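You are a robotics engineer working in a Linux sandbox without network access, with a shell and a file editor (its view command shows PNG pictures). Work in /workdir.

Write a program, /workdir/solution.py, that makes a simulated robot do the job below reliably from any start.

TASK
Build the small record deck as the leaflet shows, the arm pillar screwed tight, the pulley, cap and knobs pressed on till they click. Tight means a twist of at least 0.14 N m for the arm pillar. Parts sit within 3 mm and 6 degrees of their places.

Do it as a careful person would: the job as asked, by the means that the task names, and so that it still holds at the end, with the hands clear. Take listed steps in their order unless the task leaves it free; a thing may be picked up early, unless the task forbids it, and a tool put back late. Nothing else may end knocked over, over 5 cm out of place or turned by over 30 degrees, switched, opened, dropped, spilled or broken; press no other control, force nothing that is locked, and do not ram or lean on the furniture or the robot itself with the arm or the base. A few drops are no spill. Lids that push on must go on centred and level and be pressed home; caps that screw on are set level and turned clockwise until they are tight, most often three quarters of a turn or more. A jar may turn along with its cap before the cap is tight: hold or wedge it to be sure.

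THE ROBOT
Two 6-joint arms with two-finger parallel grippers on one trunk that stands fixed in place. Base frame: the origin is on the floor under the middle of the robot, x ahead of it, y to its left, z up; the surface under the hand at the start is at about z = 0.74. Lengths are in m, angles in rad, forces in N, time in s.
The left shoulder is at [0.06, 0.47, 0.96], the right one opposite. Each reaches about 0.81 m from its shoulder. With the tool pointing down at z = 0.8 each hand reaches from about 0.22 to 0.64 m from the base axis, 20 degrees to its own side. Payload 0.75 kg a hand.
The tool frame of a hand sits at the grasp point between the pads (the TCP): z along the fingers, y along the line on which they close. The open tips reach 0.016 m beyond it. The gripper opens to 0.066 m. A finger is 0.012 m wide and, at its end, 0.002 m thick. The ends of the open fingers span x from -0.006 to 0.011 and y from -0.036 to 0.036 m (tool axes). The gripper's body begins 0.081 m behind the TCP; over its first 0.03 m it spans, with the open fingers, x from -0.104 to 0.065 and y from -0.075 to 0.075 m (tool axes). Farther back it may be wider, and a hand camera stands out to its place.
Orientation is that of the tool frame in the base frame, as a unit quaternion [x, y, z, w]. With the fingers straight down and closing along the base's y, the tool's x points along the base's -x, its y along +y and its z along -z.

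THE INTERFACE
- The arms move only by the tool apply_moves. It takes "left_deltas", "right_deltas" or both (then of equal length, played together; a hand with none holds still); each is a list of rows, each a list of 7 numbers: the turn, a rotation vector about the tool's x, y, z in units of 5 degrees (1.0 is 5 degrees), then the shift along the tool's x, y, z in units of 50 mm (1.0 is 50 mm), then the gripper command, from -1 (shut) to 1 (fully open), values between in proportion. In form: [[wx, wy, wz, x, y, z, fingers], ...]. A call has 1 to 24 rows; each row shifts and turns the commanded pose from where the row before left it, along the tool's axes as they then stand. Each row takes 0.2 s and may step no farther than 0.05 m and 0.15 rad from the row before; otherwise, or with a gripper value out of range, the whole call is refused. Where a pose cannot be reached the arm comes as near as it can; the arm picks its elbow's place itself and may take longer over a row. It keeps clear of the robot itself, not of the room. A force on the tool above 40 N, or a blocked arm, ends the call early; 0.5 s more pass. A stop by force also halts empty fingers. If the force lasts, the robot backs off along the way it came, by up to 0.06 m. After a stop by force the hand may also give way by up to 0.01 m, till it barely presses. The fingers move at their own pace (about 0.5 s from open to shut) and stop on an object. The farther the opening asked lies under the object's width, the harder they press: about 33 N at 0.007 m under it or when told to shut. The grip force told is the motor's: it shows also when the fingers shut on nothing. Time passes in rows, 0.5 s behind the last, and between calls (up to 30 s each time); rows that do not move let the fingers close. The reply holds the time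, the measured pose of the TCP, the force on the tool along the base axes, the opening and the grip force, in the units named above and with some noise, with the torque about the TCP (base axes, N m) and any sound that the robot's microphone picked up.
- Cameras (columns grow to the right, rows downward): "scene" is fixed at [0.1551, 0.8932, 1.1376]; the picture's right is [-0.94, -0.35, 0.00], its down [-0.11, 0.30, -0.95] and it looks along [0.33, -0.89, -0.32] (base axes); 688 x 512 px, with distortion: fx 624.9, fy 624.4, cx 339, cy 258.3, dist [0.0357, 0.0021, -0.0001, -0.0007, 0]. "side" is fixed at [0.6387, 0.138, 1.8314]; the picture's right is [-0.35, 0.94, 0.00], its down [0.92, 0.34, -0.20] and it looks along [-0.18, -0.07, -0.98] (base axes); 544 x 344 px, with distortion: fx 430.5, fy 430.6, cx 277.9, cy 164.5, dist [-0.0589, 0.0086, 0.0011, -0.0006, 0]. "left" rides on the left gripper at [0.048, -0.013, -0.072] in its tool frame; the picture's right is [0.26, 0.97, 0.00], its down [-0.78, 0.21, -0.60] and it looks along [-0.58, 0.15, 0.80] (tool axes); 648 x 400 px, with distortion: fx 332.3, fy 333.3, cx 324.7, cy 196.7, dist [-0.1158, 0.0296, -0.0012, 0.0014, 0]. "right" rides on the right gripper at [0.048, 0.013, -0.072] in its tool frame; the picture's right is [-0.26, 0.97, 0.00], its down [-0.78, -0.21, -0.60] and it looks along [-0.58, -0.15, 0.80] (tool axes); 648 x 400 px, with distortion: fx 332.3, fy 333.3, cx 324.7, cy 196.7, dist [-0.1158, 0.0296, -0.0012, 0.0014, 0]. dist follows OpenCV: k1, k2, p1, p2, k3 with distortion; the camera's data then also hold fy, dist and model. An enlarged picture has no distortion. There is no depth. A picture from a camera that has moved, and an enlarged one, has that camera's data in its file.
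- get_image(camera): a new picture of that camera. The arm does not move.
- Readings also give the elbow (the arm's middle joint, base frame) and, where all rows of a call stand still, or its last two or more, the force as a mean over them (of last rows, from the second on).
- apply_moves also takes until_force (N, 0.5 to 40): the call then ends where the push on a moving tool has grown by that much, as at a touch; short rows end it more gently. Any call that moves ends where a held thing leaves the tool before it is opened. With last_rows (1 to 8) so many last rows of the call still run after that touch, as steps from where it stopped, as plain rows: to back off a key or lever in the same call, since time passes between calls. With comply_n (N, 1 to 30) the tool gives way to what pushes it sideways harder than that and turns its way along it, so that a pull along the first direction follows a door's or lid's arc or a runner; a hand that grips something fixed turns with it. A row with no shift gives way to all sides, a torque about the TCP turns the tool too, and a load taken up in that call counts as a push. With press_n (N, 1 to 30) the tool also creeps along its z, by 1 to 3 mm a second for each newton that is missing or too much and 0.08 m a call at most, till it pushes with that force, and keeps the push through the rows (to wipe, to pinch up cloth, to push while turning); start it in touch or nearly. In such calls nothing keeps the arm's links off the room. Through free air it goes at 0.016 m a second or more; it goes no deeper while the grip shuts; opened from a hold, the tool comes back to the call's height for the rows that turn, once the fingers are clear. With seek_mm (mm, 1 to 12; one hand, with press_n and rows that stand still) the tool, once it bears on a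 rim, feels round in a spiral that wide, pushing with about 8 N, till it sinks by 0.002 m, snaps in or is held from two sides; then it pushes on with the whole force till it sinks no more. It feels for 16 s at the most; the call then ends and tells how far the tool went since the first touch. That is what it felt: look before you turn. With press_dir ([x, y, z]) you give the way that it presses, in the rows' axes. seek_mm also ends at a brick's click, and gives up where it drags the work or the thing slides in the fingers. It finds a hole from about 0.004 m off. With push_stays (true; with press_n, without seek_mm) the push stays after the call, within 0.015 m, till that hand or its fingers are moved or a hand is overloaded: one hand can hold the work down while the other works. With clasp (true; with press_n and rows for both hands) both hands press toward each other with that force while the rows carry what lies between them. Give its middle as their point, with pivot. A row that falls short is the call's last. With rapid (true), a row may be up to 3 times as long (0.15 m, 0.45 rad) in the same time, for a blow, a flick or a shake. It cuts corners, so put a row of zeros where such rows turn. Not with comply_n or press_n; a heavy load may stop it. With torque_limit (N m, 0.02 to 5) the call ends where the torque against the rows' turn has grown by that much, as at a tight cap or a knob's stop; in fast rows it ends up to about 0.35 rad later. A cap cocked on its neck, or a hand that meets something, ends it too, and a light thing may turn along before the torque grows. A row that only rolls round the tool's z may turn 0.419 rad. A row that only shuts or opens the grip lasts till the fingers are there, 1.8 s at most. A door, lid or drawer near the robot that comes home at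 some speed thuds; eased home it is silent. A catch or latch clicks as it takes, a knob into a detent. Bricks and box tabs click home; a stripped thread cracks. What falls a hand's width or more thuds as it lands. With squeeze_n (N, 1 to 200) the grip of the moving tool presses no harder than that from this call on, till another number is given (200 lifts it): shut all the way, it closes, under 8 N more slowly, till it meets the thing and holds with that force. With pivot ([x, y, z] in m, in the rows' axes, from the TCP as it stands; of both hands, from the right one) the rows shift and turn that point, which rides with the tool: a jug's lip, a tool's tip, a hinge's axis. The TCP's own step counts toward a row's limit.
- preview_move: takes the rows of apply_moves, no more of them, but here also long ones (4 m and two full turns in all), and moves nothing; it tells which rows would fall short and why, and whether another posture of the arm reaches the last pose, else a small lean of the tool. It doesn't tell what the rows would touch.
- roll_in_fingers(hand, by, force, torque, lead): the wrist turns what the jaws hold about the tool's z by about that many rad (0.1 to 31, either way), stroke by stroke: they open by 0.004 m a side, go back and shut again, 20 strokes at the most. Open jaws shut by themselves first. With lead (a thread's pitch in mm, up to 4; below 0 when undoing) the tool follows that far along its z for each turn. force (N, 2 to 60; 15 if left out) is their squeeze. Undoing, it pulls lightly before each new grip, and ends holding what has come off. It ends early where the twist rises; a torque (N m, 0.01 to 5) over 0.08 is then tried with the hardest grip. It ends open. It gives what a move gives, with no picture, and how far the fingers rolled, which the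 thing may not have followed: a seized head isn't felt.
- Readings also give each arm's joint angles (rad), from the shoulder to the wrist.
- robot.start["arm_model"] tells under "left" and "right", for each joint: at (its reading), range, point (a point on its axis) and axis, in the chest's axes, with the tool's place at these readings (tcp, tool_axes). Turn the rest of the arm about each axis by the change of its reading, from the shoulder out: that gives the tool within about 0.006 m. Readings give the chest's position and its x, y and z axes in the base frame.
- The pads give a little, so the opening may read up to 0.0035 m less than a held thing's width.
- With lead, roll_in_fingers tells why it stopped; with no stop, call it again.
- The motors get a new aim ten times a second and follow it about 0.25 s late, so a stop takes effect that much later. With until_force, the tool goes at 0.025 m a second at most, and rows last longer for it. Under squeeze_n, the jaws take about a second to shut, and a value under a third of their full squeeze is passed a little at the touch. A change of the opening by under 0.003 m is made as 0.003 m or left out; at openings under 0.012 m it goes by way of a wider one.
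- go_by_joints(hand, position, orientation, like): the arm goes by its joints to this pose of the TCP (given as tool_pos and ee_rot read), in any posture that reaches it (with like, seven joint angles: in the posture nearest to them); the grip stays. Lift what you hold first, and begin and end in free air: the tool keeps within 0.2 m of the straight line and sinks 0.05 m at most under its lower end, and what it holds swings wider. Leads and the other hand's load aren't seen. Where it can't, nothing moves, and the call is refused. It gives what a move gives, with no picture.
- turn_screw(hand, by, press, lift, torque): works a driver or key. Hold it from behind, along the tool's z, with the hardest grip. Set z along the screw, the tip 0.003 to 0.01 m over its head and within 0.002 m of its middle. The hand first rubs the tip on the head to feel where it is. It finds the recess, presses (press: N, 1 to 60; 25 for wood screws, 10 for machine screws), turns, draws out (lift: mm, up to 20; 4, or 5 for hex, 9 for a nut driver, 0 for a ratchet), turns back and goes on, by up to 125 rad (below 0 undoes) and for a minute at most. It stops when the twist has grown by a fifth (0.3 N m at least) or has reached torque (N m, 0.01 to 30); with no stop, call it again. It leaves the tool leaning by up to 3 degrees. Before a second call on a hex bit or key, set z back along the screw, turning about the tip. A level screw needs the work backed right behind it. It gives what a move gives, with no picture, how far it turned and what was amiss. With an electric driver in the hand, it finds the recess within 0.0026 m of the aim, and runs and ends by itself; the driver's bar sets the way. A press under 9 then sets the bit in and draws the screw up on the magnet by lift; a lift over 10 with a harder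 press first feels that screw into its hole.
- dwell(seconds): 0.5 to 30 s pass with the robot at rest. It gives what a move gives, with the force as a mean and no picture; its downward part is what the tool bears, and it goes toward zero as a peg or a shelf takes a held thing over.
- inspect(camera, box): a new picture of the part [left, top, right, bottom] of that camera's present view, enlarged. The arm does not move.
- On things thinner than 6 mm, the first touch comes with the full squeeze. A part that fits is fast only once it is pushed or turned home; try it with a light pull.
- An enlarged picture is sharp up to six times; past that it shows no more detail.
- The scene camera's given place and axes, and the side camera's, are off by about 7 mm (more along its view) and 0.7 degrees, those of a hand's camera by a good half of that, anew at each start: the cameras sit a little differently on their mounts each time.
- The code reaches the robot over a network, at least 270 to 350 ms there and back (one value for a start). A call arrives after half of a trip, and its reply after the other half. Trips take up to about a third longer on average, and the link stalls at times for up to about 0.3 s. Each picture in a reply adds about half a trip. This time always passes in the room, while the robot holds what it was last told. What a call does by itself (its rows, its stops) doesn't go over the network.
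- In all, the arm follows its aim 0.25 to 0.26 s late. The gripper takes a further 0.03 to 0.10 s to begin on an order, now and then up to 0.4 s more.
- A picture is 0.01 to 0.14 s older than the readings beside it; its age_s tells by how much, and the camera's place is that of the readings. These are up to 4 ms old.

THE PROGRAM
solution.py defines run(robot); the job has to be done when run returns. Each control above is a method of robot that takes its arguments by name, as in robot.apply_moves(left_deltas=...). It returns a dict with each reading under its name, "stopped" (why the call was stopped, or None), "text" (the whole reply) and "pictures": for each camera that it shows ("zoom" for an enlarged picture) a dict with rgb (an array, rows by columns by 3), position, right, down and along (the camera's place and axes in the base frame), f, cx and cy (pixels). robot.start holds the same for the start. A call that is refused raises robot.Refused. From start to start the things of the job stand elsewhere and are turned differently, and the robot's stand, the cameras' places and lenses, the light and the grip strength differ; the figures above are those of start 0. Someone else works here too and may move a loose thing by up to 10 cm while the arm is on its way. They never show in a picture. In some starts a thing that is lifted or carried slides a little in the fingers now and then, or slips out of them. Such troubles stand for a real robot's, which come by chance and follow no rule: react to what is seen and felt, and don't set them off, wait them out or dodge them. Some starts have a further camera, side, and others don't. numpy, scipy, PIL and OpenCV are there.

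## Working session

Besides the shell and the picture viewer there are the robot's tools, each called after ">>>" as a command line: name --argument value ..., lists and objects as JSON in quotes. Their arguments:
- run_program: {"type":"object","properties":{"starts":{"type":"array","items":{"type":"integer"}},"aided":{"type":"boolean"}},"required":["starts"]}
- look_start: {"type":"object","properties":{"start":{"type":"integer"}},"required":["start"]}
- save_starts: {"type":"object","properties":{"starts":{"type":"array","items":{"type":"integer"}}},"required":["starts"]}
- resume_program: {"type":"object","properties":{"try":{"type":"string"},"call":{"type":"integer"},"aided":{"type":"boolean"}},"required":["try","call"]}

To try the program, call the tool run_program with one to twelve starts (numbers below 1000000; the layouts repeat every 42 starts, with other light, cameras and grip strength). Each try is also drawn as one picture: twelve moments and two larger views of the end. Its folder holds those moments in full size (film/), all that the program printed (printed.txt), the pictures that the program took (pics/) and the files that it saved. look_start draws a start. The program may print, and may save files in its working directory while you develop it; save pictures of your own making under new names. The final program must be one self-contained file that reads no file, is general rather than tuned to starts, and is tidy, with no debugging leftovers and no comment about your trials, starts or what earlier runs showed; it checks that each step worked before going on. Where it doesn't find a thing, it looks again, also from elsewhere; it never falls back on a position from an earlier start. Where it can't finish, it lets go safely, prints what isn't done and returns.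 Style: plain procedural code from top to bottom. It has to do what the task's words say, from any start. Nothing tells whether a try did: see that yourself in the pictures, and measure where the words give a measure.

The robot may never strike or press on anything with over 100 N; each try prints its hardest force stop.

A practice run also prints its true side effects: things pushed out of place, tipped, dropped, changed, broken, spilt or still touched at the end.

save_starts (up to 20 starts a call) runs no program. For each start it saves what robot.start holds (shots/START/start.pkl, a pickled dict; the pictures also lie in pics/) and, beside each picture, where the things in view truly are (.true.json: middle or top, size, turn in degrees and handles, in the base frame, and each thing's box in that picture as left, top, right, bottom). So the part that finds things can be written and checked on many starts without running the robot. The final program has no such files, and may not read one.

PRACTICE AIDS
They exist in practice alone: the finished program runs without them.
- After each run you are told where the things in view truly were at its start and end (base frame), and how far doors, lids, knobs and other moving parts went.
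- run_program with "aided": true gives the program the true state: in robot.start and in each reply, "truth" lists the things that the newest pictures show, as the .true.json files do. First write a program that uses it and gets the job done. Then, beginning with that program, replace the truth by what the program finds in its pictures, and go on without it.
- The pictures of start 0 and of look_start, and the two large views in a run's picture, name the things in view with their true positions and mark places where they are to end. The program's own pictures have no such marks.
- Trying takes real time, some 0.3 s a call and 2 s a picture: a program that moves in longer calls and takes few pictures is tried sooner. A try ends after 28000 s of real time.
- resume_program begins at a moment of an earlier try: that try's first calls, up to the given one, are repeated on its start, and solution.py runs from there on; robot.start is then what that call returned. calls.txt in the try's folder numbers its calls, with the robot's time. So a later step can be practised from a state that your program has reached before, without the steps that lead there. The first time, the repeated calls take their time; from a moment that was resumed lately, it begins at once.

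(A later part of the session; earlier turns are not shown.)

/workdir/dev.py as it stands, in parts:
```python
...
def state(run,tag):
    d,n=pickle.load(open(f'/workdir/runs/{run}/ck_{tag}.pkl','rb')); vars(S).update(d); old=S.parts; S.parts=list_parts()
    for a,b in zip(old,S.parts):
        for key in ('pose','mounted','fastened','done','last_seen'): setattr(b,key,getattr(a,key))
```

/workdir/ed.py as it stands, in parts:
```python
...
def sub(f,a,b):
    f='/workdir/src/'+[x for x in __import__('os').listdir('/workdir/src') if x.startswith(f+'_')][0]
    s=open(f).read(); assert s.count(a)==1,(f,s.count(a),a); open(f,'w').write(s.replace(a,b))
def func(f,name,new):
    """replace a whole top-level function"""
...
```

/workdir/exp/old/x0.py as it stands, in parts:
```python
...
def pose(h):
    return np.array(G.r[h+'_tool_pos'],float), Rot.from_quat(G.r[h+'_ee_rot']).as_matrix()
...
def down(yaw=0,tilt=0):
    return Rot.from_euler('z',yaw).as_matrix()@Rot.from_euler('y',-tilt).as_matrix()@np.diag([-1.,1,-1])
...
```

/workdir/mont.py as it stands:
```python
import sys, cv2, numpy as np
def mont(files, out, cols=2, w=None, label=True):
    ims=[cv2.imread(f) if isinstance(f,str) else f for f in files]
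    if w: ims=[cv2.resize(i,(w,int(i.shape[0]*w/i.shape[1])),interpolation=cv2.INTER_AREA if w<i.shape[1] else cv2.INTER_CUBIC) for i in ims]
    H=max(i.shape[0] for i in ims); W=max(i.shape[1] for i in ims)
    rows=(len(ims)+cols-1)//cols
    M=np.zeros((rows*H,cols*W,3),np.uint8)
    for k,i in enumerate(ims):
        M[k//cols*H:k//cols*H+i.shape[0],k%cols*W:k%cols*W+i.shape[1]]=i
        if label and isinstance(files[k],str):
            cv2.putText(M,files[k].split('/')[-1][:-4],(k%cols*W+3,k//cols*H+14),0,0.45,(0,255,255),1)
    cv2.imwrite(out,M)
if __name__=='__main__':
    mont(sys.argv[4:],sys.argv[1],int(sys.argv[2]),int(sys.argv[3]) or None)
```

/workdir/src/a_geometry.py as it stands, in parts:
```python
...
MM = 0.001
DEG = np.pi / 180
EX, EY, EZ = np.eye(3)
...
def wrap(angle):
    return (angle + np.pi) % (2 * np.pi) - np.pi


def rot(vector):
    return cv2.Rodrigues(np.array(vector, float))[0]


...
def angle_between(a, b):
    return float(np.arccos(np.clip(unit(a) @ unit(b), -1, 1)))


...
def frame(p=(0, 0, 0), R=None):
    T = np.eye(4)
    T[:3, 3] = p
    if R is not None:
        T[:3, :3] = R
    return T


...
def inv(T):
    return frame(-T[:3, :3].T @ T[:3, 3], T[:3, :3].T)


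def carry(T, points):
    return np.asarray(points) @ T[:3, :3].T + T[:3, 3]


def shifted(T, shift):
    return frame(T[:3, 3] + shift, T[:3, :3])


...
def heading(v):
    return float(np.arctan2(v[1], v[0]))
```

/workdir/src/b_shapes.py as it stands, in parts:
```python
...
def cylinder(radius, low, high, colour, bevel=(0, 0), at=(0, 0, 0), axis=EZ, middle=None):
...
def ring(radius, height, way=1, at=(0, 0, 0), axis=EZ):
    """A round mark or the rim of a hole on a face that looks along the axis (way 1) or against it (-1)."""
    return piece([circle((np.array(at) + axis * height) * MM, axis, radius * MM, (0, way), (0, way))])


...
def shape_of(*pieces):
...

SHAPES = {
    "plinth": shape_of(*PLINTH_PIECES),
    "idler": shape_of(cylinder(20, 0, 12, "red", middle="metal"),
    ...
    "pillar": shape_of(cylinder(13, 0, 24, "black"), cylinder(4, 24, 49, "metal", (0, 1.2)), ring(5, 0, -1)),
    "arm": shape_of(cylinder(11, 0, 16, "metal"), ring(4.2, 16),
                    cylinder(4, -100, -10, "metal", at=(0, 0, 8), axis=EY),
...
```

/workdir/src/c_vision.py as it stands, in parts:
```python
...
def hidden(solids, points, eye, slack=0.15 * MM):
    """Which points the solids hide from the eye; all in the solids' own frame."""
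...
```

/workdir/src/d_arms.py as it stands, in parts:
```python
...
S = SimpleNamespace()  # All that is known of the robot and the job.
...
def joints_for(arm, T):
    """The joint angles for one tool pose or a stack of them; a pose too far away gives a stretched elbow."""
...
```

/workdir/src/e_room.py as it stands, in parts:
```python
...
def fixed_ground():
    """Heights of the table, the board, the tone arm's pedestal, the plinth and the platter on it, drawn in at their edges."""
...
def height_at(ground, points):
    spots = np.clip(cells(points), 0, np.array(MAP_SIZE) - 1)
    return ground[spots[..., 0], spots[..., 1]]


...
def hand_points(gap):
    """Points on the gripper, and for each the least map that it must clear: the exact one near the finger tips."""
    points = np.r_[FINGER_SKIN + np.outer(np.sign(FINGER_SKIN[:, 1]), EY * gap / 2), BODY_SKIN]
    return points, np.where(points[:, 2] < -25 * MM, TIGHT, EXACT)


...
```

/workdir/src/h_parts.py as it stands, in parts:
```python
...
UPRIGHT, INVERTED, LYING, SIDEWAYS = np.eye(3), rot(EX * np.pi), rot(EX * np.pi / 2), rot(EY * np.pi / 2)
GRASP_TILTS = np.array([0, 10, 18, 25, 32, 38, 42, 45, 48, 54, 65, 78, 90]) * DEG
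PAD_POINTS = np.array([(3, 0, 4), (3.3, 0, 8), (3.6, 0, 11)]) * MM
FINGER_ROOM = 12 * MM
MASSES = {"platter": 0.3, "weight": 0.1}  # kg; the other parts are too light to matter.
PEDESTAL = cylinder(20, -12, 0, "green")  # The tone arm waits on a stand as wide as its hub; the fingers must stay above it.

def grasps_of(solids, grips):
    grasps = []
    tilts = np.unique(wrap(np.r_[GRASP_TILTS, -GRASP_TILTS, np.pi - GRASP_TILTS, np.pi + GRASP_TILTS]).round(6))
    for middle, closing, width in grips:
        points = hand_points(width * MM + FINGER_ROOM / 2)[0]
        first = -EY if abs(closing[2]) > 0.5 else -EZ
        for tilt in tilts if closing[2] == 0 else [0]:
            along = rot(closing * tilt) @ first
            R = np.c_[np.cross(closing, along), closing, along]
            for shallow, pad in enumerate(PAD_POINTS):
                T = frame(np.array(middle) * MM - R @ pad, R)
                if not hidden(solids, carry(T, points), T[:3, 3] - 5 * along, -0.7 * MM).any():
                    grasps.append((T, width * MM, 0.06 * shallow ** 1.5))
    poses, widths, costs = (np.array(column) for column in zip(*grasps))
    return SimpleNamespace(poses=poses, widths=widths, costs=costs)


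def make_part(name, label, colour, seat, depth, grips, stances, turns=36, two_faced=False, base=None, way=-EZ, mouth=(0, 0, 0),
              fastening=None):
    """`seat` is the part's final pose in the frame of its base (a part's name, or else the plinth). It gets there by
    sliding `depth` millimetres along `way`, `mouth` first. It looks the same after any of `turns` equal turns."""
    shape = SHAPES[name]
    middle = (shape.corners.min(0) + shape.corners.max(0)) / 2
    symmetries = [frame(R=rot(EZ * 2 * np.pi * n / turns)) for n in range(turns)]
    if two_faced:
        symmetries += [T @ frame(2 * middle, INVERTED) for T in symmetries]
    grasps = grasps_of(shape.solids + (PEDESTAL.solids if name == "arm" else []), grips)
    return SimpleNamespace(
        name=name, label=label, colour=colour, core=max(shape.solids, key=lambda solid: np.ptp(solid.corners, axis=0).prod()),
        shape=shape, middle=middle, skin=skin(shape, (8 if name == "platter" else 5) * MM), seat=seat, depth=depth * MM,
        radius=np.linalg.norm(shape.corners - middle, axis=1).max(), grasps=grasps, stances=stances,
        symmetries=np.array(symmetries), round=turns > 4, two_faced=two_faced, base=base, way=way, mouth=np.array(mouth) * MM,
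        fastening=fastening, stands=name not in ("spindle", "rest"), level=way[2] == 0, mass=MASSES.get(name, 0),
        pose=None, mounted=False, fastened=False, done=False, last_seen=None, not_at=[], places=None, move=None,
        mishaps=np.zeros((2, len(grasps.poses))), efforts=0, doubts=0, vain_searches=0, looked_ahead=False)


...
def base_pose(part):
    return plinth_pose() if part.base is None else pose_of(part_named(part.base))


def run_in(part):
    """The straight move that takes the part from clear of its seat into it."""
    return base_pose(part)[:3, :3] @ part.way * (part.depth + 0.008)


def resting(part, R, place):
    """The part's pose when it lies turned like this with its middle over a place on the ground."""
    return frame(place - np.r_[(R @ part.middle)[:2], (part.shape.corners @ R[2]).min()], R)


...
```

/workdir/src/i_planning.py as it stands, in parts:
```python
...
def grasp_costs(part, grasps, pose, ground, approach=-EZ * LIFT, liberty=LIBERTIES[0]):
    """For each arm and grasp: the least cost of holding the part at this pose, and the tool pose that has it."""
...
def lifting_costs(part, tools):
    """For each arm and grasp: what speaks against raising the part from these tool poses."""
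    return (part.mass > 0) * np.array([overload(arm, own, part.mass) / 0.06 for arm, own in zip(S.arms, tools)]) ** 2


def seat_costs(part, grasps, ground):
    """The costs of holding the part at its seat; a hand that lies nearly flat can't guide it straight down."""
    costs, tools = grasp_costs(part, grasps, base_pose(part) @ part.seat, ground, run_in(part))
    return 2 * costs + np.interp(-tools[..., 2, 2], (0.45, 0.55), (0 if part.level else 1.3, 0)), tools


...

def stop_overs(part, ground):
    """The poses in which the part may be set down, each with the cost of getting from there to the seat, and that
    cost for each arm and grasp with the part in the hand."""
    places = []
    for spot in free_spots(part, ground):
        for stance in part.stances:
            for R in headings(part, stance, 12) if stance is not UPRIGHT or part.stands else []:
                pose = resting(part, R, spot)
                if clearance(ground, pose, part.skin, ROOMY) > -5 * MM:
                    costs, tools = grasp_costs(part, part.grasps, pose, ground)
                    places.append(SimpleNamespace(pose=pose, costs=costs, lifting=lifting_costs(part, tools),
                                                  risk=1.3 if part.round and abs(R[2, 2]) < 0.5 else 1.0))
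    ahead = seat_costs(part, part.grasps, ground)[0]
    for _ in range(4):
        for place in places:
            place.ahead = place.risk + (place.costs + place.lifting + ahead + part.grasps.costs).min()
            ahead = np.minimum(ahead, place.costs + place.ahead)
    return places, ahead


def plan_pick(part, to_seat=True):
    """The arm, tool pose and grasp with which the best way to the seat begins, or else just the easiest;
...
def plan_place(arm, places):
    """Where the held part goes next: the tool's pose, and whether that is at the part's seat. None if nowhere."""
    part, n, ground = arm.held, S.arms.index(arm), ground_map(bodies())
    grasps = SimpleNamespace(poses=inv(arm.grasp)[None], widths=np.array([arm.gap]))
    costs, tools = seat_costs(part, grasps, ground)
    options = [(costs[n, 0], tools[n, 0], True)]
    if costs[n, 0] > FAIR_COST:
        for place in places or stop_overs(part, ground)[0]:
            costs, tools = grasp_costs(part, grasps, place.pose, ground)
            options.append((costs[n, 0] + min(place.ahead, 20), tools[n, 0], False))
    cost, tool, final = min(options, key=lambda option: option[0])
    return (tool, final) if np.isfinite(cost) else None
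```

View /workdir/tmp/z.png

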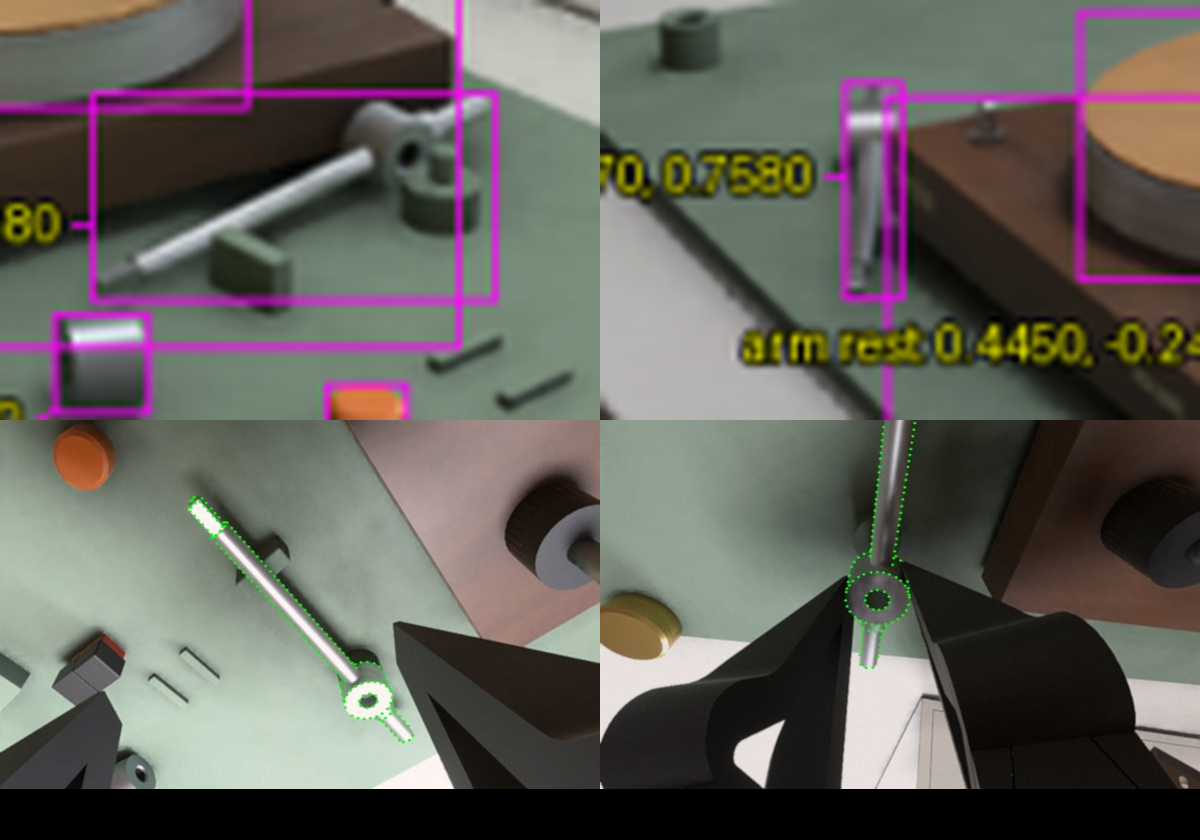

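```bash
cd /workdir
sed -n 1,94p src/b_shapes.py; cat src/c_vision.py | sed -n 1,230p
```

```text
# ---------------------------------------------------------------- shapes
# A shape holds convex solids (for hiding and for clearance) and points on its edges. An edge point is a row of:
# place, step to the next point, the normals of the two faces that meet there, and the number of its solid piece.
# The measures of the pieces are in millimetres.

def line(a, b, normal_a, normal_b, tag=0):
    n = max(2, int(norm(b - a) / (0.5 * MM)))
    rest = np.r_[(b - a) / n, normal_a, normal_b, tag]
    return np.c_[a + np.outer((np.arange(n) + 0.5) / n, b - a), np.tile(rest, (n, 1))]


def circle(centre, axis, radius, face_a, face_b):
    """A round edge; each face's normal is given as (outward, along the axis)."""
    n = max(16, int(2 * np.pi * radius / (0.5 * MM)))
    a = np.arange(n) * 2 * np.pi / n
    out = np.c_[np.cos(a), np.sin(a), 0 * a] @ swing(EZ, axis).T
    normals = [unit(f[0] * out + f[1] * axis) for f in (face_a, face_b)]
    return np.c_[centre + radius * out, np.cross(axis, out) * 2 * np.pi * radius / n, *normals, 0 * a]


def piece(edges=(), solids=(), barrels=(), patches=()):
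    return SimpleNamespace(edges=list(edges), solids=list(solids), barrels=list(barrels), patches=list(patches))


def convex(normals, offsets, corners, radius=0, axis=None):
    centre = (corners.min(0) + corners.max(0)) / 2
    return SimpleNamespace(normals=np.array(normals), offsets=np.array(offsets), corners=corners, centre=centre,
                           bound=np.linalg.norm(corners - centre, axis=1).max(), radius=radius, axis=axis)


def cylinder(radius, low, high, colour, bevel=(0, 0), at=(0, 0, 0), axis=EZ, middle=None):
    r, low, high, at = radius * MM, low * MM, high * MM, np.array(at) * MM
    edges = []
    for end, cut, way in ((low, bevel[0] * MM, -1), (high, bevel[1] * MM, 1)):
        if cut:
            edges.append(circle(at + axis * (end - way * cut), axis, r, (1, 0), (1, way)))
        edges.append(circle(at + axis * end, axis, r - cut, (1, way if cut else 0), (0, way)))
    a = np.arange(16) * np.pi / 8
    rim = r * np.c_[np.cos(a), np.sin(a), 0 * a] @ swing(EZ, axis).T
    solid = convex([axis, -axis], [at @ axis + high, -at @ axis - low],
                   np.r_[at + rim + axis * low, at + rim + axis * high], r, axis)
    patches = [(at + out + axis * height, out / r, colour) for out in rim
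               for height in np.arange(low + 3 * MM, high - 2.5 * MM, max(4 * MM, (high - low) / 6))]
    for share, shade in ((1 - 3 * MM / r, colour), (0.5, middle or colour))[:(radius > 5.5) + (radius > 12)]:
        patches += [(at + out * share + axis * end, axis * way, shade) for out in rim for end, way in ((low, -1), (high, 1))]
    barrel = (at + axis * (low + bevel[0] * MM), axis, high - low - sum(bevel) * MM, r)
    return piece(edges, [solid], [barrel] if barrel[2] > 1.5 * MM else [], patches)


def polyhedron(corners, colour):
    corners = np.array(corners, float) * MM
    solid = hull(corners / MM).solids[0]
    on_face = np.abs(corners @ solid.normals.T - solid.offsets).T < 0.01 * MM
    edges = [line(*corners[on_face[i] & on_face[j]], solid.normals[i], solid.normals[j])
             for i in range(len(on_face)) for j in range(i) if (on_face[i] & on_face[j]).sum() == 2]
    patches = [(0.55 * corners[own].mean(0) + 0.45 * corner, normal, colour)
               for own, normal in zip(on_face, solid.normals) if np.sort(np.ptp(corners[own], axis=0))[1] > 3.5 * MM
               for corner in corners[own]]
    return piece(edges, [solid], patches=patches)


def block(low, high, colour):
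    return polyhedron([(x, y, z) for x in (low[0], high[0]) for y in (low[1], high[1]) for z in (low[2], high[2])], colour)


def hull(corners):
    corners = np.array(corners, float) * MM
    faces = np.unique(ConvexHull(corners).equations.round(7), axis=0)
    return piece(solids=[convex(faces[:, :3], -faces[:, 3], corners)])


def ring(radius, height, way=1, at=(0, 0, 0), axis=EZ):
    """A round mark or the rim of a hole on a face that looks along the axis (way 1) or against it (-1)."""
    return piece([circle((np.array(at) + axis * height) * MM, axis, radius * MM, (0, way), (0, way))])


def end_face(radius, height, way, colour):
    """The middle of a round end: the mouth of a hole, or plain if it has a colour of its own."""
    spots = np.array([(0, 0), (1, 0), (0, 1), (-1, 0), (0, -1)]) * 0.4 * radius
    patches = [(np.r_[spot, height] * MM, EZ * way, colour) for spot in spots] * 2
    return piece(ring(radius, height, way).edges if colour == "hole" else [], patches=patches)


def ends(radius, length, colour):
    """A hole in the lower end and none in the upper."""
    return end_face(radius, 0, -1, "hole"), end_face(radius, length, 1, colour)


def outline(corners, normal):
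    """A straight-sided mark or the rim of a hole on a face."""
    corners = np.array(corners) * MM
    return piece([line(a, b, normal, normal) for a, b in zip(corners, np.roll(corners, -1, 0))])


# ---------------------------------------------------------------- pictures and edge fitting

def make_view(picture, pose=None):
    """A picture with its lens and its camera's pose (x right, y down, z along the view)."""
    if pose is None:
        pose = given_camera(picture)
    return SimpleNamespace(
        pose=pose, f=picture["f"], fy=picture.get("fy", picture["f"]), cx=picture["cx"], cy=picture["cy"],
        dist=np.array(picture.get("dist", np.zeros(5)), float), rgb=picture["rgb"], blockers=[],
        levels=[np.ascontiguousarray(picture["rgb"], np.uint8)], cache={})


def given_camera(picture):
    u, _, vt = np.linalg.svd(np.c_[picture["right"], picture["down"], picture["along"]])
    return frame(picture["position"], u @ vt)


def project(view, points):
    """Pixels and depths of points."""
    local = (np.atleast_2d(points) - view.pose[:3, 3]) @ view.pose[:3, :3]
    depth = np.maximum(local[:, 2], 1e-4)
    x, y = local[:, 0] / depth, local[:, 1] / depth
    k1, k2, p1, p2, _ = view.dist
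    r2 = x * x + y * y
    bend = 1 + k1 * np.minimum(r2, 2.5) + k2 * np.minimum(r2, 2.5) ** 2
    u = view.f * (x * bend + 2 * p1 * x * y + p2 * (r2 + 2 * x * x)) + view.cx
    v = view.fy * (y * bend + p1 * (r2 + 2 * y * y) + 2 * p2 * x * y) + view.cy
    return np.c_[u, v], depth


def rays(view, pixels):
    lens = np.array([[view.f, 0, view.cx], [0, view.fy, view.cy], [0, 0, 1]])
    flat = cv2.undistortPoints(np.array(pixels, float).reshape(-1, 1, 2), lens, view.dist).reshape(-1, 2)
    return unit(np.c_[flat, np.ones(len(flat))] @ view.pose[:3, :3].T)


def on_level(view, pixels, height):
    """Where the pixels' rays meet a level plane."""
    ray, eye = rays(view, pixels), view.pose[:3, 3]
    return eye + ray * ((height - eye[2]) / np.minimum(ray[:, 2], -1e-3))[:, None]


def in_picture(view, pixels, margin=2):
    rows, columns = view.rgb.shape[:2]
    return (pixels >= margin).all(1) & (pixels[:, 0] < columns - 1 - margin) & (pixels[:, 1] < rows - 1 - margin)


def level(view, n):
    while len(view.levels) <= n:
        view.levels.append(cv2.pyrDown(view.levels[-1]))
    return view.levels[n]


def sample(image, pixels):
    if not pixels.size:
        return np.zeros(pixels.shape[:-1] + image.shape[2:], np.float32)
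    flat = np.ascontiguousarray(pixels.reshape(len(pixels), -1, 2), np.float32)
    values = cv2.remap(image, flat, None, cv2.INTER_LINEAR, borderMode=cv2.BORDER_REPLICATE)
    return values.reshape(pixels.shape[:-1] + image.shape[2:]).astype(np.float32)


def hidden(solids, points, eye, slack=0.15 * MM):
    """Which points the solids hide from the eye; all in the solids' own frame."""
    way = eye - points
    blocked = np.zeros(len(points), bool)
    for solid in solids:
        offset = solid.centre - points
        along = np.clip((offset * way).sum(1) / (way * way).sum(1), 0, 1)
        near = np.flatnonzero((((offset - along[:, None] * way) ** 2).sum(1) < solid.bound ** 2) & ~blocked)
        if not len(near):
            continue
        p, d = points[near], way[near]
        gap, rate = solid.offsets - slack - p @ solid.normals.T, d @ solid.normals.T
        t = gap / np.where(np.abs(rate) < 1e-12, 1e-12, rate)
        enter = np.where(rate <= -1e-12, t, 0).max(1).clip(0)
        leave = np.where(rate > -1e-12, t, 1).min(1).clip(None, 1)
        if solid.radius:
            p, d = p - solid.centre, d - np.outer(d @ solid.axis, solid.axis)
            p = p - np.outer(p @ solid.axis, solid.axis)
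            a, b = (d * d).sum(1) + 1e-15, (p * d).sum(1)
            root = np.sqrt(np.maximum(b * b - a * ((p * p).sum(1) - (solid.radius - slack) ** 2), 0))
            enter, leave = np.maximum(enter, (-b - root) / a), np.minimum(leave, (-b + root) / a)
        blocked[near] = enter < leave
    return blocked


def unblocked(view, points):
    free = np.ones(len(points), bool)
    for shape, T in view.blockers:
        back = inv(T)
        free &= ~hidden(shape.solids, carry(back, points), carry(back, view.pose[:3, 3]))
    return free


def visible_edges(shape, T, view, spacing):
    """Points about `spacing` pixels apart on the edges that the view shows, with their normals in the picture."""
    eye = carry(inv(T), view.pose[:3, 3])
    edges = shape.edges
    sight = unit(eye - edges[:, 0:3])
    edges = [edges[np.maximum((sight * edges[:, 6:9]).sum(1), (sight * edges[:, 9:12]).sum(1)) > 0.03]]
    for start, axis, length, radius, tag in shape.barrels:
        across = eye - start - axis * ((eye - start) @ axis)
        if norm(across) > 1.3 * radius:
            cosine, toward = radius / norm(across), unit(across)
            for side in (-1, 1):
                out = cosine * toward + side * np.sqrt(1 - cosine ** 2) * np.cross(axis, toward)
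                edges.append(line(start + radius * out, start + radius * out + length * axis, out, out, tag))
    edges = np.vstack(edges)
    points = carry(T, edges[:, :3])
    pixels, depth = project(view, points)
    step = project(view, points + edges[:, 3:6] @ T[:3, :3].T)[0] - pixels
    length = np.linalg.norm(step, axis=1) * (in_picture(view, pixels) & (depth > 0.02))
    keep = np.flatnonzero(np.diff(np.floor(np.cumsum(np.minimum(length / spacing, 1))), prepend=0) > 0)
    keep = keep[~hidden(shape.solids, edges[keep, :3], eye)]
    keep = keep[unblocked(view, points[keep])]
    return edges[keep], pixels[keep], unit(step[keep])[:, ::-1] * (1, -1), depth[keep]


def edge_candidates(view, pixels, normals, reach):
    """Offsets (pixels) and strengths (0 to 1) of the colour steps along each normal."""
    n = int(np.clip(np.ceil(np.log2(reach / 14)), 0, 4))
    scale = 2 ** n
    half = int(np.ceil(reach / scale / 0.7)) + 2
    offsets = np.arange(-half, half + 1) * 0.7
    lines = pixels[:, None] / scale + normals[:, None] * offsets[None, :, None]
    along = normals[:, None, ::-1] * (1, -1)
    profile = sum(sample(level(view, n), lines + k * along) for k in (-1.3, 0, 1.3)) / 3
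    slope = profile[:, 2:] - profile[:, :-2]
    contrast = np.linalg.norm(slope, axis=2)
    relative = contrast / np.sqrt(profile[:, 1:-1].mean(2) + 25)
    before, here, after = contrast[:, :-2], contrast[:, 1:-1], contrast[:, 2:]
    peak = (here > before) & (here >= after)
    fraction = 0.5 * (before - after) / np.minimum(before - 2 * here + after, -1e-3)
    strength = relative[:, 1:-1] ** 2
    strength = strength / (strength + 1.0 + 0.05 * strength.max(1, keepdims=True))
    return (offsets[2:-2] + 0.7 * fraction * peak) * scale, strength * peak


def edge_terms(shape, T, view, reach, spacing):
    """Edge candidates of one view, in metres at the object, and how a twist of T moves the model's edges."""
    edges, pixels, normals, depth = visible_edges(shape, T, view, spacing)
    if len(edges) < 3:
        return None
    size = depth / view.f
    offsets, strengths = edge_candidates(view, pixels, normals, max(reach / np.median(size), 2.5))
    points = carry(T, edges[:, :3])
    slopes = np.stack([((project(view, points + 1e-5 * e)[0] - pixels) * normals).sum(1) for e in np.eye(3)], 1)
    slopes *= size[:, None] / 1e-5
    return SimpleNamespace(offsets=offsets * size[:, None], strengths=strengths, size=size, edges=edges,
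                           pixels=pixels, jacobian=np.c_[slopes, np.cross(points - T[:3, 3], slopes)])


def best_matches(term, predicted, width):
    """For each edge point: its likeliest offset, and how good that match is."""
    width = np.maximum(width, 0.8 * term.size)[:, None]
    merit = term.strengths * np.exp(-0.5 * ((term.offsets - predicted[:, None]) / width) ** 2)
    rows, best = np.arange(len(merit)), merit.argmax(1)
    return term.offsets[rows, best], merit[rows, best], width[:, 0]


def stiffness(shift, turn):
    """A prior's information matrix from its spreads along and about the frame's axes."""
    return np.diag(np.r_[np.ones(3) * shift, np.ones(3) * turn] ** -2.0)


def fit_pose(shape, T, views, prior, widths, anchor=None, spacing=4):
    """Moves T so that the shape's edges meet those in the views, in rounds of narrowing widths."""
    anchor = T if anchor is None else anchor
    result = SimpleNamespace(pose=T, score=0.0, count=0, information=prior, terms=[])
    for width in widths:
        terms = [t for t in (edge_terms(shape, T, v, 2.5 * width, spacing) for v in views) if t]
        if not terms:
            return result
        twist, pull = np.zeros(6), twist_between(T, anchor)
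        for narrow in (1, 0.8, 0.6):
            information, gradient, merits = prior.copy(), prior @ pull, []
            for term in terms:
                offsets, merit, used = best_matches(term, term.jacobian @ twist, width * narrow)
                weighted = term.jacobian * (merit / (4 * used ** 2 + (used / MM * used) ** 2 * 8))[:, None]
                information += weighted.T @ term.jacobian
                gradient += weighted.T @ offsets
                merits.append(merit)
            twist = np.linalg.solve(information, gradient)
        T = nudged(T, twist)
        merits = np.concatenate(merits)
        result = SimpleNamespace(pose=T, score=float(merits.mean()), count=len(merits),
                                 information=information, terms=terms)
    return result


def edge_maps(view, n):
    """Edge strength of a pyramid level across eight directions, spread by about a pixel."""
    if ("edges", n) not in view.cache:
        image = cv2.GaussianBlur(level(view, n).astype(np.float32), (0, 0), 0.6)
        gx, gy = (cv2.Sobel(image, -1, dx, 1 - dx, scale=0.175) for dx in (1, 0))
        light = image.mean(2) + 25
        xx, xy, yy = ((a * b).sum(2) / light for a, b in ((gx, gx), (gx, gy), (gy, gy)))
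        maps = []
        for a in np.arange(8) * np.pi / 8:
            across = np.cos(a) ** 2 * xx + np.sin(2 * a) * xy + np.sin(a) ** 2 * yy
            maps.append(np.pad(across * (across / (xx + yy + 1e-6)) ** 3 / (xx + yy + 2.0), 1))
        view.cache["edges", n] = np.array(maps, np.float16)
    return view.cache["edges", n]


def shift_search(shape, T, view, reach, grain, count=1):
    """The best poses among those that T takes as the camera pans; reach and grain are metres at the object."""
    eye = view.pose[:3, 3]
    edges, pixels, normals, depth = visible_edges(shape, T, view, 2)
    if len(edges) < 8:
        return []
    size = np.median(depth) / view.f
    n = int(np.clip(np.round(np.log2(grain / size)), 0, 4))
    pick = np.linspace(0, len(edges) - 1, min(len(edges), 260)).astype(int)
    half = int(np.ceil(reach / size / 2 ** n))
    maps = edge_maps(view, n)
    bins = np.round(np.arctan2(normals[pick, 1], normals[pick, 0]) / (np.pi / 8)).astype(int) % 8
    spots, steps = np.round(pixels[pick] / 2 ** n).astype(int) + 1, np.arange(-half, half + 1)
    rows = np.clip(spots[:, 1, None] + steps, 0, maps.shape[1] - 1)
    columns = np.clip(spots[:, 0, None] + steps, 0, maps.shape[2] - 1)
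    scores = maps[bins[:, None, None], rows[:, :, None], columns[:, None, :]].mean(0, dtype=np.float32)
    peaks = np.argwhere(scores >= cv2.dilate(scores, np.ones((3, 3))))
    peaks = peaks[np.argsort(-scores[peaks[:, 0], peaks[:, 1]])[:count]]
    middle, found = pixels.mean(0), []
    for row, column in peaks:
        pan = swing(*rays(view, [middle, middle + (np.array([column, row]) - half) * 2 ** n]))
        found.append((float(scores[row, column]), frame(eye + pan @ (T[:3, 3] - eye), pan @ T[:3, :3])))
    return found
```

```bash
cd /workdir && python3 - <<'EOF'
import re
s=open('src/g_looking.py').read()
for name in ('shot','facing','viewpoint','look_from','survey','table_points','tool_turned'):
    m=re.search(r'^def %s\(.*?(?=^def |\Z)'%name,s,re.S|re.M)
    print(m.group(0) if m else name+' ?')
EOF
cat dev.py ed.py py; grep -n "^def \|^[A-Z_, ]* =" src/a_geometry.py
```

```text
def shot(arm, points=None):
    """A picture from a hand's camera: its whole view, or an enlarged part round these points."""
    view = outlook(arm, true_tool(arm))
    if points is None:
        picture = listen(S.robot.get_image(camera=arm.name))["pictures"][arm.name]
        arm.q = joints_at(arm, given_camera(picture) @ inv(arm.given_mount), arm.q)
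    else:
        pixels, size = project(view, points)[0], np.array(view.rgb.shape[1::-1])
        half = size / 2 * np.clip((np.ptp(pixels, axis=0) / size).max() * 1.1 + 0.03, 0.25, 0.95)
        middle = np.clip((pixels.min(0) + pixels.max(0)) / 2, half, size - half)
        box = [int(value) for value in np.r_[middle - half, middle + half]]
        picture = listen(S.robot.inspect(camera=arm.name, box=box))["pictures"]["zoom"]
        camera = chain(arm, arm.q)[0] @ arm.given_mount
        arm.q = joints_at(arm, frame(picture["position"], camera[:3, :3]) @ inv(arm.given_mount), arm.q)
        view.pan = frame(R=(inv(chain(arm, arm.q)[0] @ arm.given_mount) @ given_camera(picture))[:3, :3])
    view = SimpleNamespace(**{**vars(view), **vars(make_view(picture)), "q": arm.q})
    place_view(view, true_tool(arm))
    return view



def facing(view, things):
    """The view with these further things hiding what lies behind them."""
    return SimpleNamespace(**{**vars(view), "blockers": view.blockers + things})



def viewpoint(arm, ground, target, distance, turn, slope, lean=0.0):
    """The free tool pose nearest to one that sees the target from this far, with the line of sight this far
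    turned from the arm's own heading and sloped from the vertical."""
    outward, options = heading(target - arm.shoulder), []
    sight = np.array([-np.sin(SIGHT_SLOPE), 0, np.cos(SIGHT_SLOPE)])
    for more_turn in (0, -0.4, 0.4, -0.8, 0.8, -1.3, 1.3):
        for more_slope in np.arange(-0.3, 0.8, 0.1):
            for farther in (0, 0.03, 0.07):
                R = tool_turned(outward + turn + more_turn, slope + more_slope - SIGHT_SLOPE, lean)
                T = frame(target - R @ (arm.mount[:3, 3] + sight * (distance + farther)), R)
                options.append((abs(more_turn) + 2 * abs(more_slope) + 10 * farther, T))
    poses = np.array([T for _, T in sorted(options, key=lambda option: option[0])])
    poses = poses[within_reach(arm, poses, 0.03)]
    poses = poses[clearance(ground, poses, hand_points(FULL_GAP)[0], ROOMY) > 0.012]
    return poses[0] if len(poses) else None



def look_from(arm, T, points=None):
    arm.opening = arm.opening if arm.held else FULL_GAP
    go(arm, T)
    return shot(arm, points)



def survey(points, earlier=()):
    """Takes pictures till, with the earlier ones, they show each of these points from near and from several sides."""
    ground, things, options = ground_map(bodies()), bodies()[2:], []

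    def covered(view):
        pixels = project(view, points)[0]
        return shown(facing(view, things), points) & in_picture(view, pixels, 30) & (
            np.linalg.norm(points - view.pose[:3, 3], axis=1) < 0.34)

    for target in points[np.unique(np.round(points[:, :2] / 0.09), axis=0, return_index=True)[1]]:
        for arm in S.arms:
            for turn in (-0.8, 0, 0.8) if norm((target - arm.shoulder)[:2]) < 0.72 and not arm.held else ():
                T = viewpoint(arm, ground, target, 0.23, turn + S.random.uniform(-0.2, 0.2), 0.4)
                options += [] if T is None else [(arm, T, covered(outlook(arm, T)))]
    counts, chosen = sum((covered(view) for view in earlier), np.zeros(len(points))), []
    while options:
        gains = [(0.3 ** counts)[seen & (counts < 3)].sum() for _, _, seen in options]
        if max(gains) < min(3.0, 0.03 * len(points)):
            break
        chosen.append(options.pop(int(np.argmax(gains))))
        counts += chosen[-1][2]
    views = []
    for arm in sorted(S.arms, key=lambda arm: -np.abs(arm.q - PARKED).max()):
        poses = [T for own, T, _ in chosen if own is arm]
        while poses:
            nearest = np.argmin([np.abs((reading_for(arm, T) - arm.q) * (4, 3, 3, 1, 1, 1)).max() for T in poses])
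            views.append(look_from(arm, poses.pop(nearest)))
            sight_plinth(views[-1], things[1:])
    return views



def table_points(margin=0.08):
    """Points a little above the ground, on the board and this far beyond its ends."""
    x, y = np.meshgrid(*[np.arange(-half, half + MM, 0.02) for half in (0.39 + margin, 0.17 + margin / 3)])
    points = carry(S.board, np.c_[x.ravel(), y.ravel(), 0 * x.ravel()])
    points[:, 2] = height_at(fixed_ground(), points) + 8 * MM
    return points



def tool_turned(azimuth, tilt, lean=0.0):
    """The tool's axes with the fingers tilted from straight down toward the azimuth and leant sideways."""
    return rot(EZ * azimuth) @ rot(-EY * tilt) @ rot(EX * lean) @ np.diag([-1.0, 1, -1])



import os, glob, pickle, json, sys, time
ROOT=os.path.dirname(os.path.abspath(__file__)) if '__file__' in globals() and 'dev.py' in __file__ else '/workdir'
def source(): return ''.join(open(f).read() for f in sorted(glob.glob('/workdir/src/[a-w]_*.py')))
exec(compile(source(),'lib','exec'))
np.set_printoptions(precision=3,suppress=True,linewidth=200)
from mont import mont
def draw(view,items,scale=1,crop=None):
    img=np.ascontiguousarray(view.rgb[:,:,::-1]); 
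    if scale!=1: img=cv2.resize(img,None,fx=scale,fy=scale,interpolation=cv2.INTER_CUBIC)
    allp=[]
    for k,(shape,T) in enumerate(items):
        e,px,n,d=visible_edges(shape,T,view,3/scale)
        px=(px+0.5)*scale-0.5; allp.append(px)
        for p in px: cv2.circle(img,(int(p[0]*16),int(p[1]*16)),8,[(0,255,0),(255,0,255),(0,255,255),(255,255,0)][k%4],-1,cv2.LINE_AA,4)
    if crop and len(allp[0]):
        lo=np.maximum(allp[0].min(0)-crop,0).astype(int); hi=(allp[0].max(0)+crop).astype(int); img=img[lo[1]:hi[1],lo[0]:hi[0]]
    return img
def fitsz(img,w,h):
    s=min(w/img.shape[1],h/img.shape[0]); return cv2.resize(img,None,fx=s,fy=s,interpolation=cv2.INTER_AREA if s<1 else cv2.INTER_CUBIC)
NAMES={'deck plinth':'plinth','idler wheel':'idler','platter spindle':'spindle','deck platter':'platter','record weight':'weight','arm rest':'rest','tone arm':'arm','counterweight':'counterweight','headshell':'headshell','motor pulley':'pulley','arm pillar':'pillar','pivot cap':'cap','deck knob':'knob'}
def true_pose(t):
    n=NAMES[t['name']]; R=rot(EZ*t['yaw']*DEG); c=np.array(t['centre'])
    if n=='plinth': return frame([c[0],c[1],0.75+PLINTH_TOP],R)
    if n=='counterweight': R=R@rot(EX*np.pi/2)
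    s=SHAPES[n].corners; return frame(c-R@(s.min(0)+s.max(0))/2,R)
class FakeRobot: pass
def load(run):
    """offline state from a run's dev.pkl"""
    import glob
    d=pickle.load(open(f'/workdir/runs/{run}/dev.pkl','rb'))
    S.board,S.parts,S.arms,S.clicks=None,[],[],0
    for n,name in enumerate(('left','right')):
        S.arms.append(SimpleNamespace(name=name,shoulder=SHOULDERS[name],held=None,grasp=None,opening=FULL_GAP,gap=0.066,state=slice(n*len(ARM_SPREADS),(n+1)*len(ARM_SPREADS)),mount=d['mounts'][name][0],given_mount=d['mounts'][name][1]))
    views=[]
    for p in d['views']:
        p=dict(p); rgb=cv2.imdecode(p.pop('png'),1); arm=S.arms[p.pop('arm')=='right']
        v=SimpleNamespace(**p,rgb=rgb,levels=[rgb],cache={},arm=arm)
        v.carried=[(fingers(v.gap),np.eye(4))]; place_view(v,v.tool); views.append(v)
    S.calibration,S.doubt=d['cal'],d['doubt']; S.prior=(S.calibration.copy(),S.doubt); S.sightings=[]
    return d,views
U6=np.r_[[1000]*3,[57.3]*3]
SURVEYS=(2,3,5,6,7,9,10,11,13,14,15,16)
def survey_run(st,run='012'):
    d,views=load(f'{run}_start{st}'); S.board=d['board']
    th={}
    for f in glob.glob(f'/workdir/shots/{st%42}/pics/*.true.json'):
        for t in json.load(open(f))['things']: th[(t['name'],tuple(t['centre']))]=t
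    th=list(th.values()); B=[t for t in th if 'board' in t['name']][0]; P=[t for t in th if t['name']=='deck plinth'][0]
    off=np.r_[(plinth_pose()[:3,3]-P['centre'])[:2],S.board[2,3]-0.75]
    S.random=np.random.default_rng(0)
    truth=[dict(t,name=NAMES[t['name']],centre=np.array(t['centre'])+off,T=shifted(true_pose(t),off)) for t in th if t['name'] in NAMES and t['name']!='deck plinth']
    return views,truth,(S.board[:3,3]-off-B['centre'])[:2]*1000,off*1000
def note(*a,**k): pass
def noted(run,k,i=0):
    d=pickle.load(open(f'/workdir/runs/{run}/n/{k:03d}.pkl','rb')); p=dict(d['views'][i]); rgb=cv2.imdecode(p.pop('png'),1)
    p['arm']=SimpleNamespace(green=d['green'],name=p['arm']); return SimpleNamespace(**p,rgb=rgb,levels=[rgb],cache={}),d['pose']
def rectify(view,T,origin,u,v,su,sv,px=10,gamma=0.6):
    a,b=np.meshgrid(np.arange(su[0],su[1],1/px),np.arange(sv[1],sv[0],-1/px))
    P=(np.array(origin)+a[...,None]*u+b[...,None]*v)*MM; pix=project(view,carry(T,P.reshape(-1,3)))[0].reshape(a.shape+(2,))
    im=cv2.remap(view.rgb[:,:,::-1].copy(),pix.astype(np.float32),None,cv2.INTER_CUBIC); im=((im/255.)**gamma*255).astype(np.uint8)
    for x in range(int(np.ceil(su[0]/5))*5,int(su[1])+1,5):
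        for y in range(int(np.ceil(sv[0]/5))*5,int(sv[1])+1,5):
            c=(int((x-su[0])*px),int((sv[1]-y)*px)); cv2.circle(im,c,2,(0,0,255) if x==0 or y==0 else (0,255,0),-1)
            if x==int(np.ceil(su[0]/5))*5: cv2.putText(im,str(y),(c[0]+3,c[1]+4),0,.4,(0,255,255))
    return im
def state(run,tag):
    d,n=pickle.load(open(f'/workdir/runs/{run}/ck_{tag}.pkl','rb')); vars(S).update(d); old=S.parts; S.parts=list_parts()
    for a,b in zip(old,S.parts):
        for key in ('pose','mounted','fastened','done','last_seen'): setattr(b,key,getattr(a,key))
import re
def sub(f,a,b):
    f='/workdir/src/'+[x for x in __import__('os').listdir('/workdir/src') if x.startswith(f+'_')][0]
    s=open(f).read(); assert s.count(a)==1,(f,s.count(a),a); open(f,'w').write(s.replace(a,b))
def func(f,name,new):
    """replace a whole top-level function"""
    f='/workdir/src/'+[x for x in __import__('os').listdir('/workdir/src') if x.startswith(f+'_')][0]
    s=open(f).read(); m=re.search(r'^def %s\(.*?(?=\n\n\n|\Z)'%name,s,re.S|re.M); assert m,name
    end=m.end()
    if not new: end=min(len(s),end+3)
    out=s[:m.start()]+new.strip('\n')+s[end:]
    open(f,'w').write(out.rstrip('\n')+'\n')
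#!/bin/bash
cd /workdir; rm -f tmp/a.png; PYTHONPATH=/workdir:$PYTHONPATH OPENBLAS_NUM_THREADS=1 exec python3 "$@"
16:MM = 0.001
17:DEG = np.pi / 180
18:EX, EY, EZ = np.eye(3)
21:def unit(v):
26:def norm(v):
30:def wrap(angle):
34:def rot(vector):
38:def rotvec(R):
42:def angle_between(a, b):
46:def swing(a, b):
54:def frame(p=(0, 0, 0), R=None):
55:    T = np.eye(4)
62:END_FOR_END = np.diag([-1.0, -1, 1, 1])
65:def inv(T):
69:def carry(T, points):
73:def shifted(T, shift):
77:def nudged(T, twist):
81:def turned_about(T, point, angle):
86:def twist_between(A, B):
91:def heading(v):
```

```bash
cd /workdir && cp -r src src_048 && cat > tmp/e.py <<'EOF'
from ed import *
sub('b','''"arm": shape_of(cylinder(11, 0, 16, "metal"), ring(4.2, 16),''','''"arm": shape_of(cylinder(11, 0, 16, "metal"), *HUB_MOUTHS,''')
sub('b','''SHAPES = {
''','''HUB_MOUTHS = ring(4.2, 16), ring(5.3, 0, -1)  # The tone arm's bore is countersunk underneath.

SHAPES = {
''')
func('h','grasps_of','''
def grasps_of(solids, grips, more=()):
    grasps = []
    tilts = np.unique(wrap(np.r_[GRASP_TILTS, -GRASP_TILTS, np.pi - GRASP_TILTS, np.pi + GRASP_TILTS]).round(6))
    for middle, closing, width in grips:
        first = -EY if abs(closing[2]) > 0.5 else -EZ
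        for tilt in tilts if closing[2] == 0 else [0]:
            along = rot(closing * tilt) @ first
            R = np.c_[np.cross(closing, along), closing, along]
            grasps += [(frame(np.array(middle) * MM - R @ pad, R), width * MM, 0.06 * shallow ** 1.5)
                       for shallow, pad in enumerate(PAD_POINTS)]
    grasps = [(T, width, cost) for T, width, cost in grasps + list(more)
              if not hidden(solids, carry(T, hand_points(width + FINGER_ROOM / 2)[0]), T[:3, 3] - 5 * T[:3, 2], -0.7 * MM).any()]
    poses, widths, costs = (np.array(column) for column in zip(*grasps))
    return SimpleNamespace(poses=poses, widths=widths, costs=costs)


def rolled(angle):
    """A turn of the tone arm about its tube."""
    return frame(EZ * 8 * MM, rot(EY * angle)) @ frame(-EZ * 8 * MM)


def tube_grasps():
    """Grasps of the tone arm's tube and tail from all sides, by which it is taken out of a corner or rolled over."""
    turns = [rot(EX * tilt * DEG) @ rot(EZ * side * np.pi / 2) for tilt in (-40, -20, 0, 20, 40) for side in (-1, 1)]
    return [(rolled((quarter + lean) * DEG) @ frame(np.array((0, along, 8)) * MM - R @ PAD_POINTS[2], R), TUBE_WIDTH, cost)
            for along, cost in ((-26, 0.4), (30, 0.5), (-55, 0.5), (-85, 0.8))
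            for quarter in range(0, 360, 90) for lean in (-35, 0, 35) for R in turns]
''')
sub('h','''FINGER_ROOM = 12 * MM
''','''FINGER_ROOM, TUBE_WIDTH = 12 * MM, 8 * MM
OVERTURNED = [rot(EX * 4 * DEG) @ rot(EY * roll * DEG) for roll in (90, -90, 180)]  # How a fallen tone arm may lie.
''')
sub('h','''    grasps = grasps_of(shape.solids + (PEDESTAL.solids if name == "arm" else []), grips)
''','''    grasps = grasps_of(shape.solids + (PEDESTAL.solids if name == "arm" else []), grips, tube_grasps() if name == "arm" else ())
''')
sub('i','''    """The costs of holding the part at its seat; a hand that lies nearly flat can't guide it straight down."""
    costs, tools = grasp_costs(part, grasps, base_pose(part) @ part.seat, ground, run_in(part))
''','''    """The costs of holding the part at its seat. A hand that lies nearly flat, or one that has the tone arm by its
    tube, can't guide it straight down."""
    costs, tools = grasp_costs(part, grasps, base_pose(part) @ part.seat, ground, run_in(part))
    costs[:, grasps.widths < TUBE_WIDTH + 2 * MM] = np.inf
''')
sub('i','''def stop_overs(part, ground):''','''def lays(part, pose):
    """The poses in which the part may be let go to end in this one: the tone arm rolls the last bit by itself."""
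    rolls = (-20, 20) if part.name == "arm" and len(part.stances) > 1 else ()
    return [pose] + [shifted(pose @ rolled(roll * DEG), EZ * 4 * MM) for roll in rolls]


def stop_overs(part, ground):''')
sub('i','''                    places.append(SimpleNamespace(pose=pose, costs=costs, lifting=lifting_costs(part, tools),
''','''                    laying = np.min([costs] + [grasp_costs(part, part.grasps, T, ground)[0] for T in lays(part, pose)[1:]], axis=0)
                    places.append(SimpleNamespace(pose=pose, laying=laying, lifting=costs + lifting_costs(part, tools),
''')
sub('i','''(place.costs + place.lifting + ahead + part.grasps.costs).min()
            ahead = np.minimum(ahead, place.costs + place.ahead)''','''(place.lifting + ahead + part.grasps.costs).min()
            ahead = np.minimum(ahead, place.laying + place.ahead)''')
sub('i','''            costs, tools = grasp_costs(part, grasps, place.pose, ground)
            options.append((costs[n, 0] + min(place.ahead, 20), tools[n, 0], False))
''','''            for pose in lays(part, place.pose):
                costs, tools = grasp_costs(part, grasps, pose, ground)
                options.append((costs[n, 0] + min(place.ahead, 20), tools[n, 0], False))
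''')
EOF
PYTHONPATH=. python3 tmp/e.py && cat > exp/pl8.py <<'EOF'
from dev import *
run=sys.argv[1]
state(run,'6arm'); part=S.parts[6]; print(len(part.grasps.poses),(part.grasps.widths>0.01).sum())
z=S.board[2,3]
def roll_of(T): return np.arctan2(-T[2,0],T[2,2])/DEG
def simulate(pose):
    part.pose=pose
    for step in range(6):
        part.stances=[UPRIGHT]+[s for s in OVERTURNED if s[2,2]>part.pose[2,2]-0.6]
        t=time.time(); m=plan_pick(part)
        if m is None: print('  none'); return
        a=m.arm; print('  at',carry(part.pose,part.middle),'roll %.0f'%roll_of(part.pose),a.name,'w',m.width,'y %.0f'%(carry(inv(m.part_in_hand),PAD_POINTS[2])[1]*1000),'tilt %.0f lean %.0f room %.0f own %.2f cost %.2f  %.0fs'%(angle_between(m.tool[:3,2],-EZ)/DEG,np.arcsin(m.tool[2,1])/DEG,m.room*1000,m.own_cost,m.cost,time.time()-t))
        a.held,a.grasp,a.gap=part,m.part_in_hand,m.width-1.5*MM; part.pose=None
        g=plan_place(a,m.places); a.held=None
        if g is None: print('  no place'); return
        if g[1]: print('  SEAT'); return
        T=g[0]@a.grasp; r=roll_of(T); q=round(r/90)*90
        print('     release roll %.0f lean %.0f tilt %.0f'%(r,np.arcsin(g[0][2,1])/DEG,angle_between(g[0][:3,2],-EZ)/DEG), joints_for(a,g[0]))
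        mid=carry(T,part.middle); h=height_at(fixed_ground(),mid)
        part.pose=resting(part,rot(EZ*(heading(T[:3,1])-np.pi/2))@rot(EX*(4 if q%180 else 2.6)*DEG)@rot(EY*q*DEG),np.r_[mid[:2],h])
for place,head,roll in eval(sys.argv[2]):
    print(place,head,roll)
    simulate(resting(part,rot(EZ*head*DEG)@rot(EX*(4 if roll%180 else 2.6)*DEG)@rot(EY*roll*DEG),np.r_[place,z]))
EOF
./py exp/pl8.py 049_start430324 "[((0.573,-0.305),-90,90),((0.573,-0.305),-90,180),((0.45,0.1),20,0)]"
```

```text
594 251
(0.573, -0.305) -90 90
  at [ 0.573 -0.305  0.759] roll 90 right w 0.008 y -55 tilt 35 lean 35 room 6 own 1.50 cost 2.78  10s
     release roll 20 lean -35 tilt 35 [-0.088  0.708  1.657  0.526  1.209  2.231]
  at [ 0.436 -0.412  0.757] roll -0 right w 0.022 y 0 tilt 3 lean -1 room 12 own 0.06 cost 0.08  0s
  SEAT
(0.573, -0.305) -90 180
  at [ 0.573 -0.305  0.757] roll 180 right w 0.008 y -55 tilt 10 lean 10 room 6 own 1.77 cost 6.36  11s
     release roll -160 lean 20 tilt 20 [ 0.139  0.656  1.653 -0.453  0.642  2.56 ]
  at [ 0.556 -0.468  0.757] roll -180 right w 0.008 y 30 tilt 49 lean -35 room 12 own 0.67 cost 3.57  11s
     release roll -110 lean 35 tilt 48 [-0.365  0.578  2.124  1.925  0.588 -0.313]
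  at [ 0.556 -0.468  0.759] roll -90 right w 0.008 y 30 tilt 38 lean -35 room 12 own 0.65 cost 1.81  10s
     release roll -20 lean 35 tilt 40 [-0.351  0.646  1.853  1.281  0.557  0.004]
  at [ 0.556 -0.468  0.757] roll -0 right w 0.022 y 0 tilt 3 lean -1 room 12 own 0.08 cost 0.10  0s
  SEAT
(0.45, 0.1) 20 0
  at [0.45  0.1   0.757] roll -0 left w 0.022 y 0 tilt 3 lean 1 room 12 own 0.06 cost 1.36  2s
     release roll -0 lean -0 tilt 0 [-0.936  1.053  0.814 -0.     1.275 -1.32 ]
  at [0.436 0.004 0.757] roll -0 right w 0.022 y -0 tilt 8 lean 1 room 12 own 0.09 cost 0.15  0s
  SEAT
```

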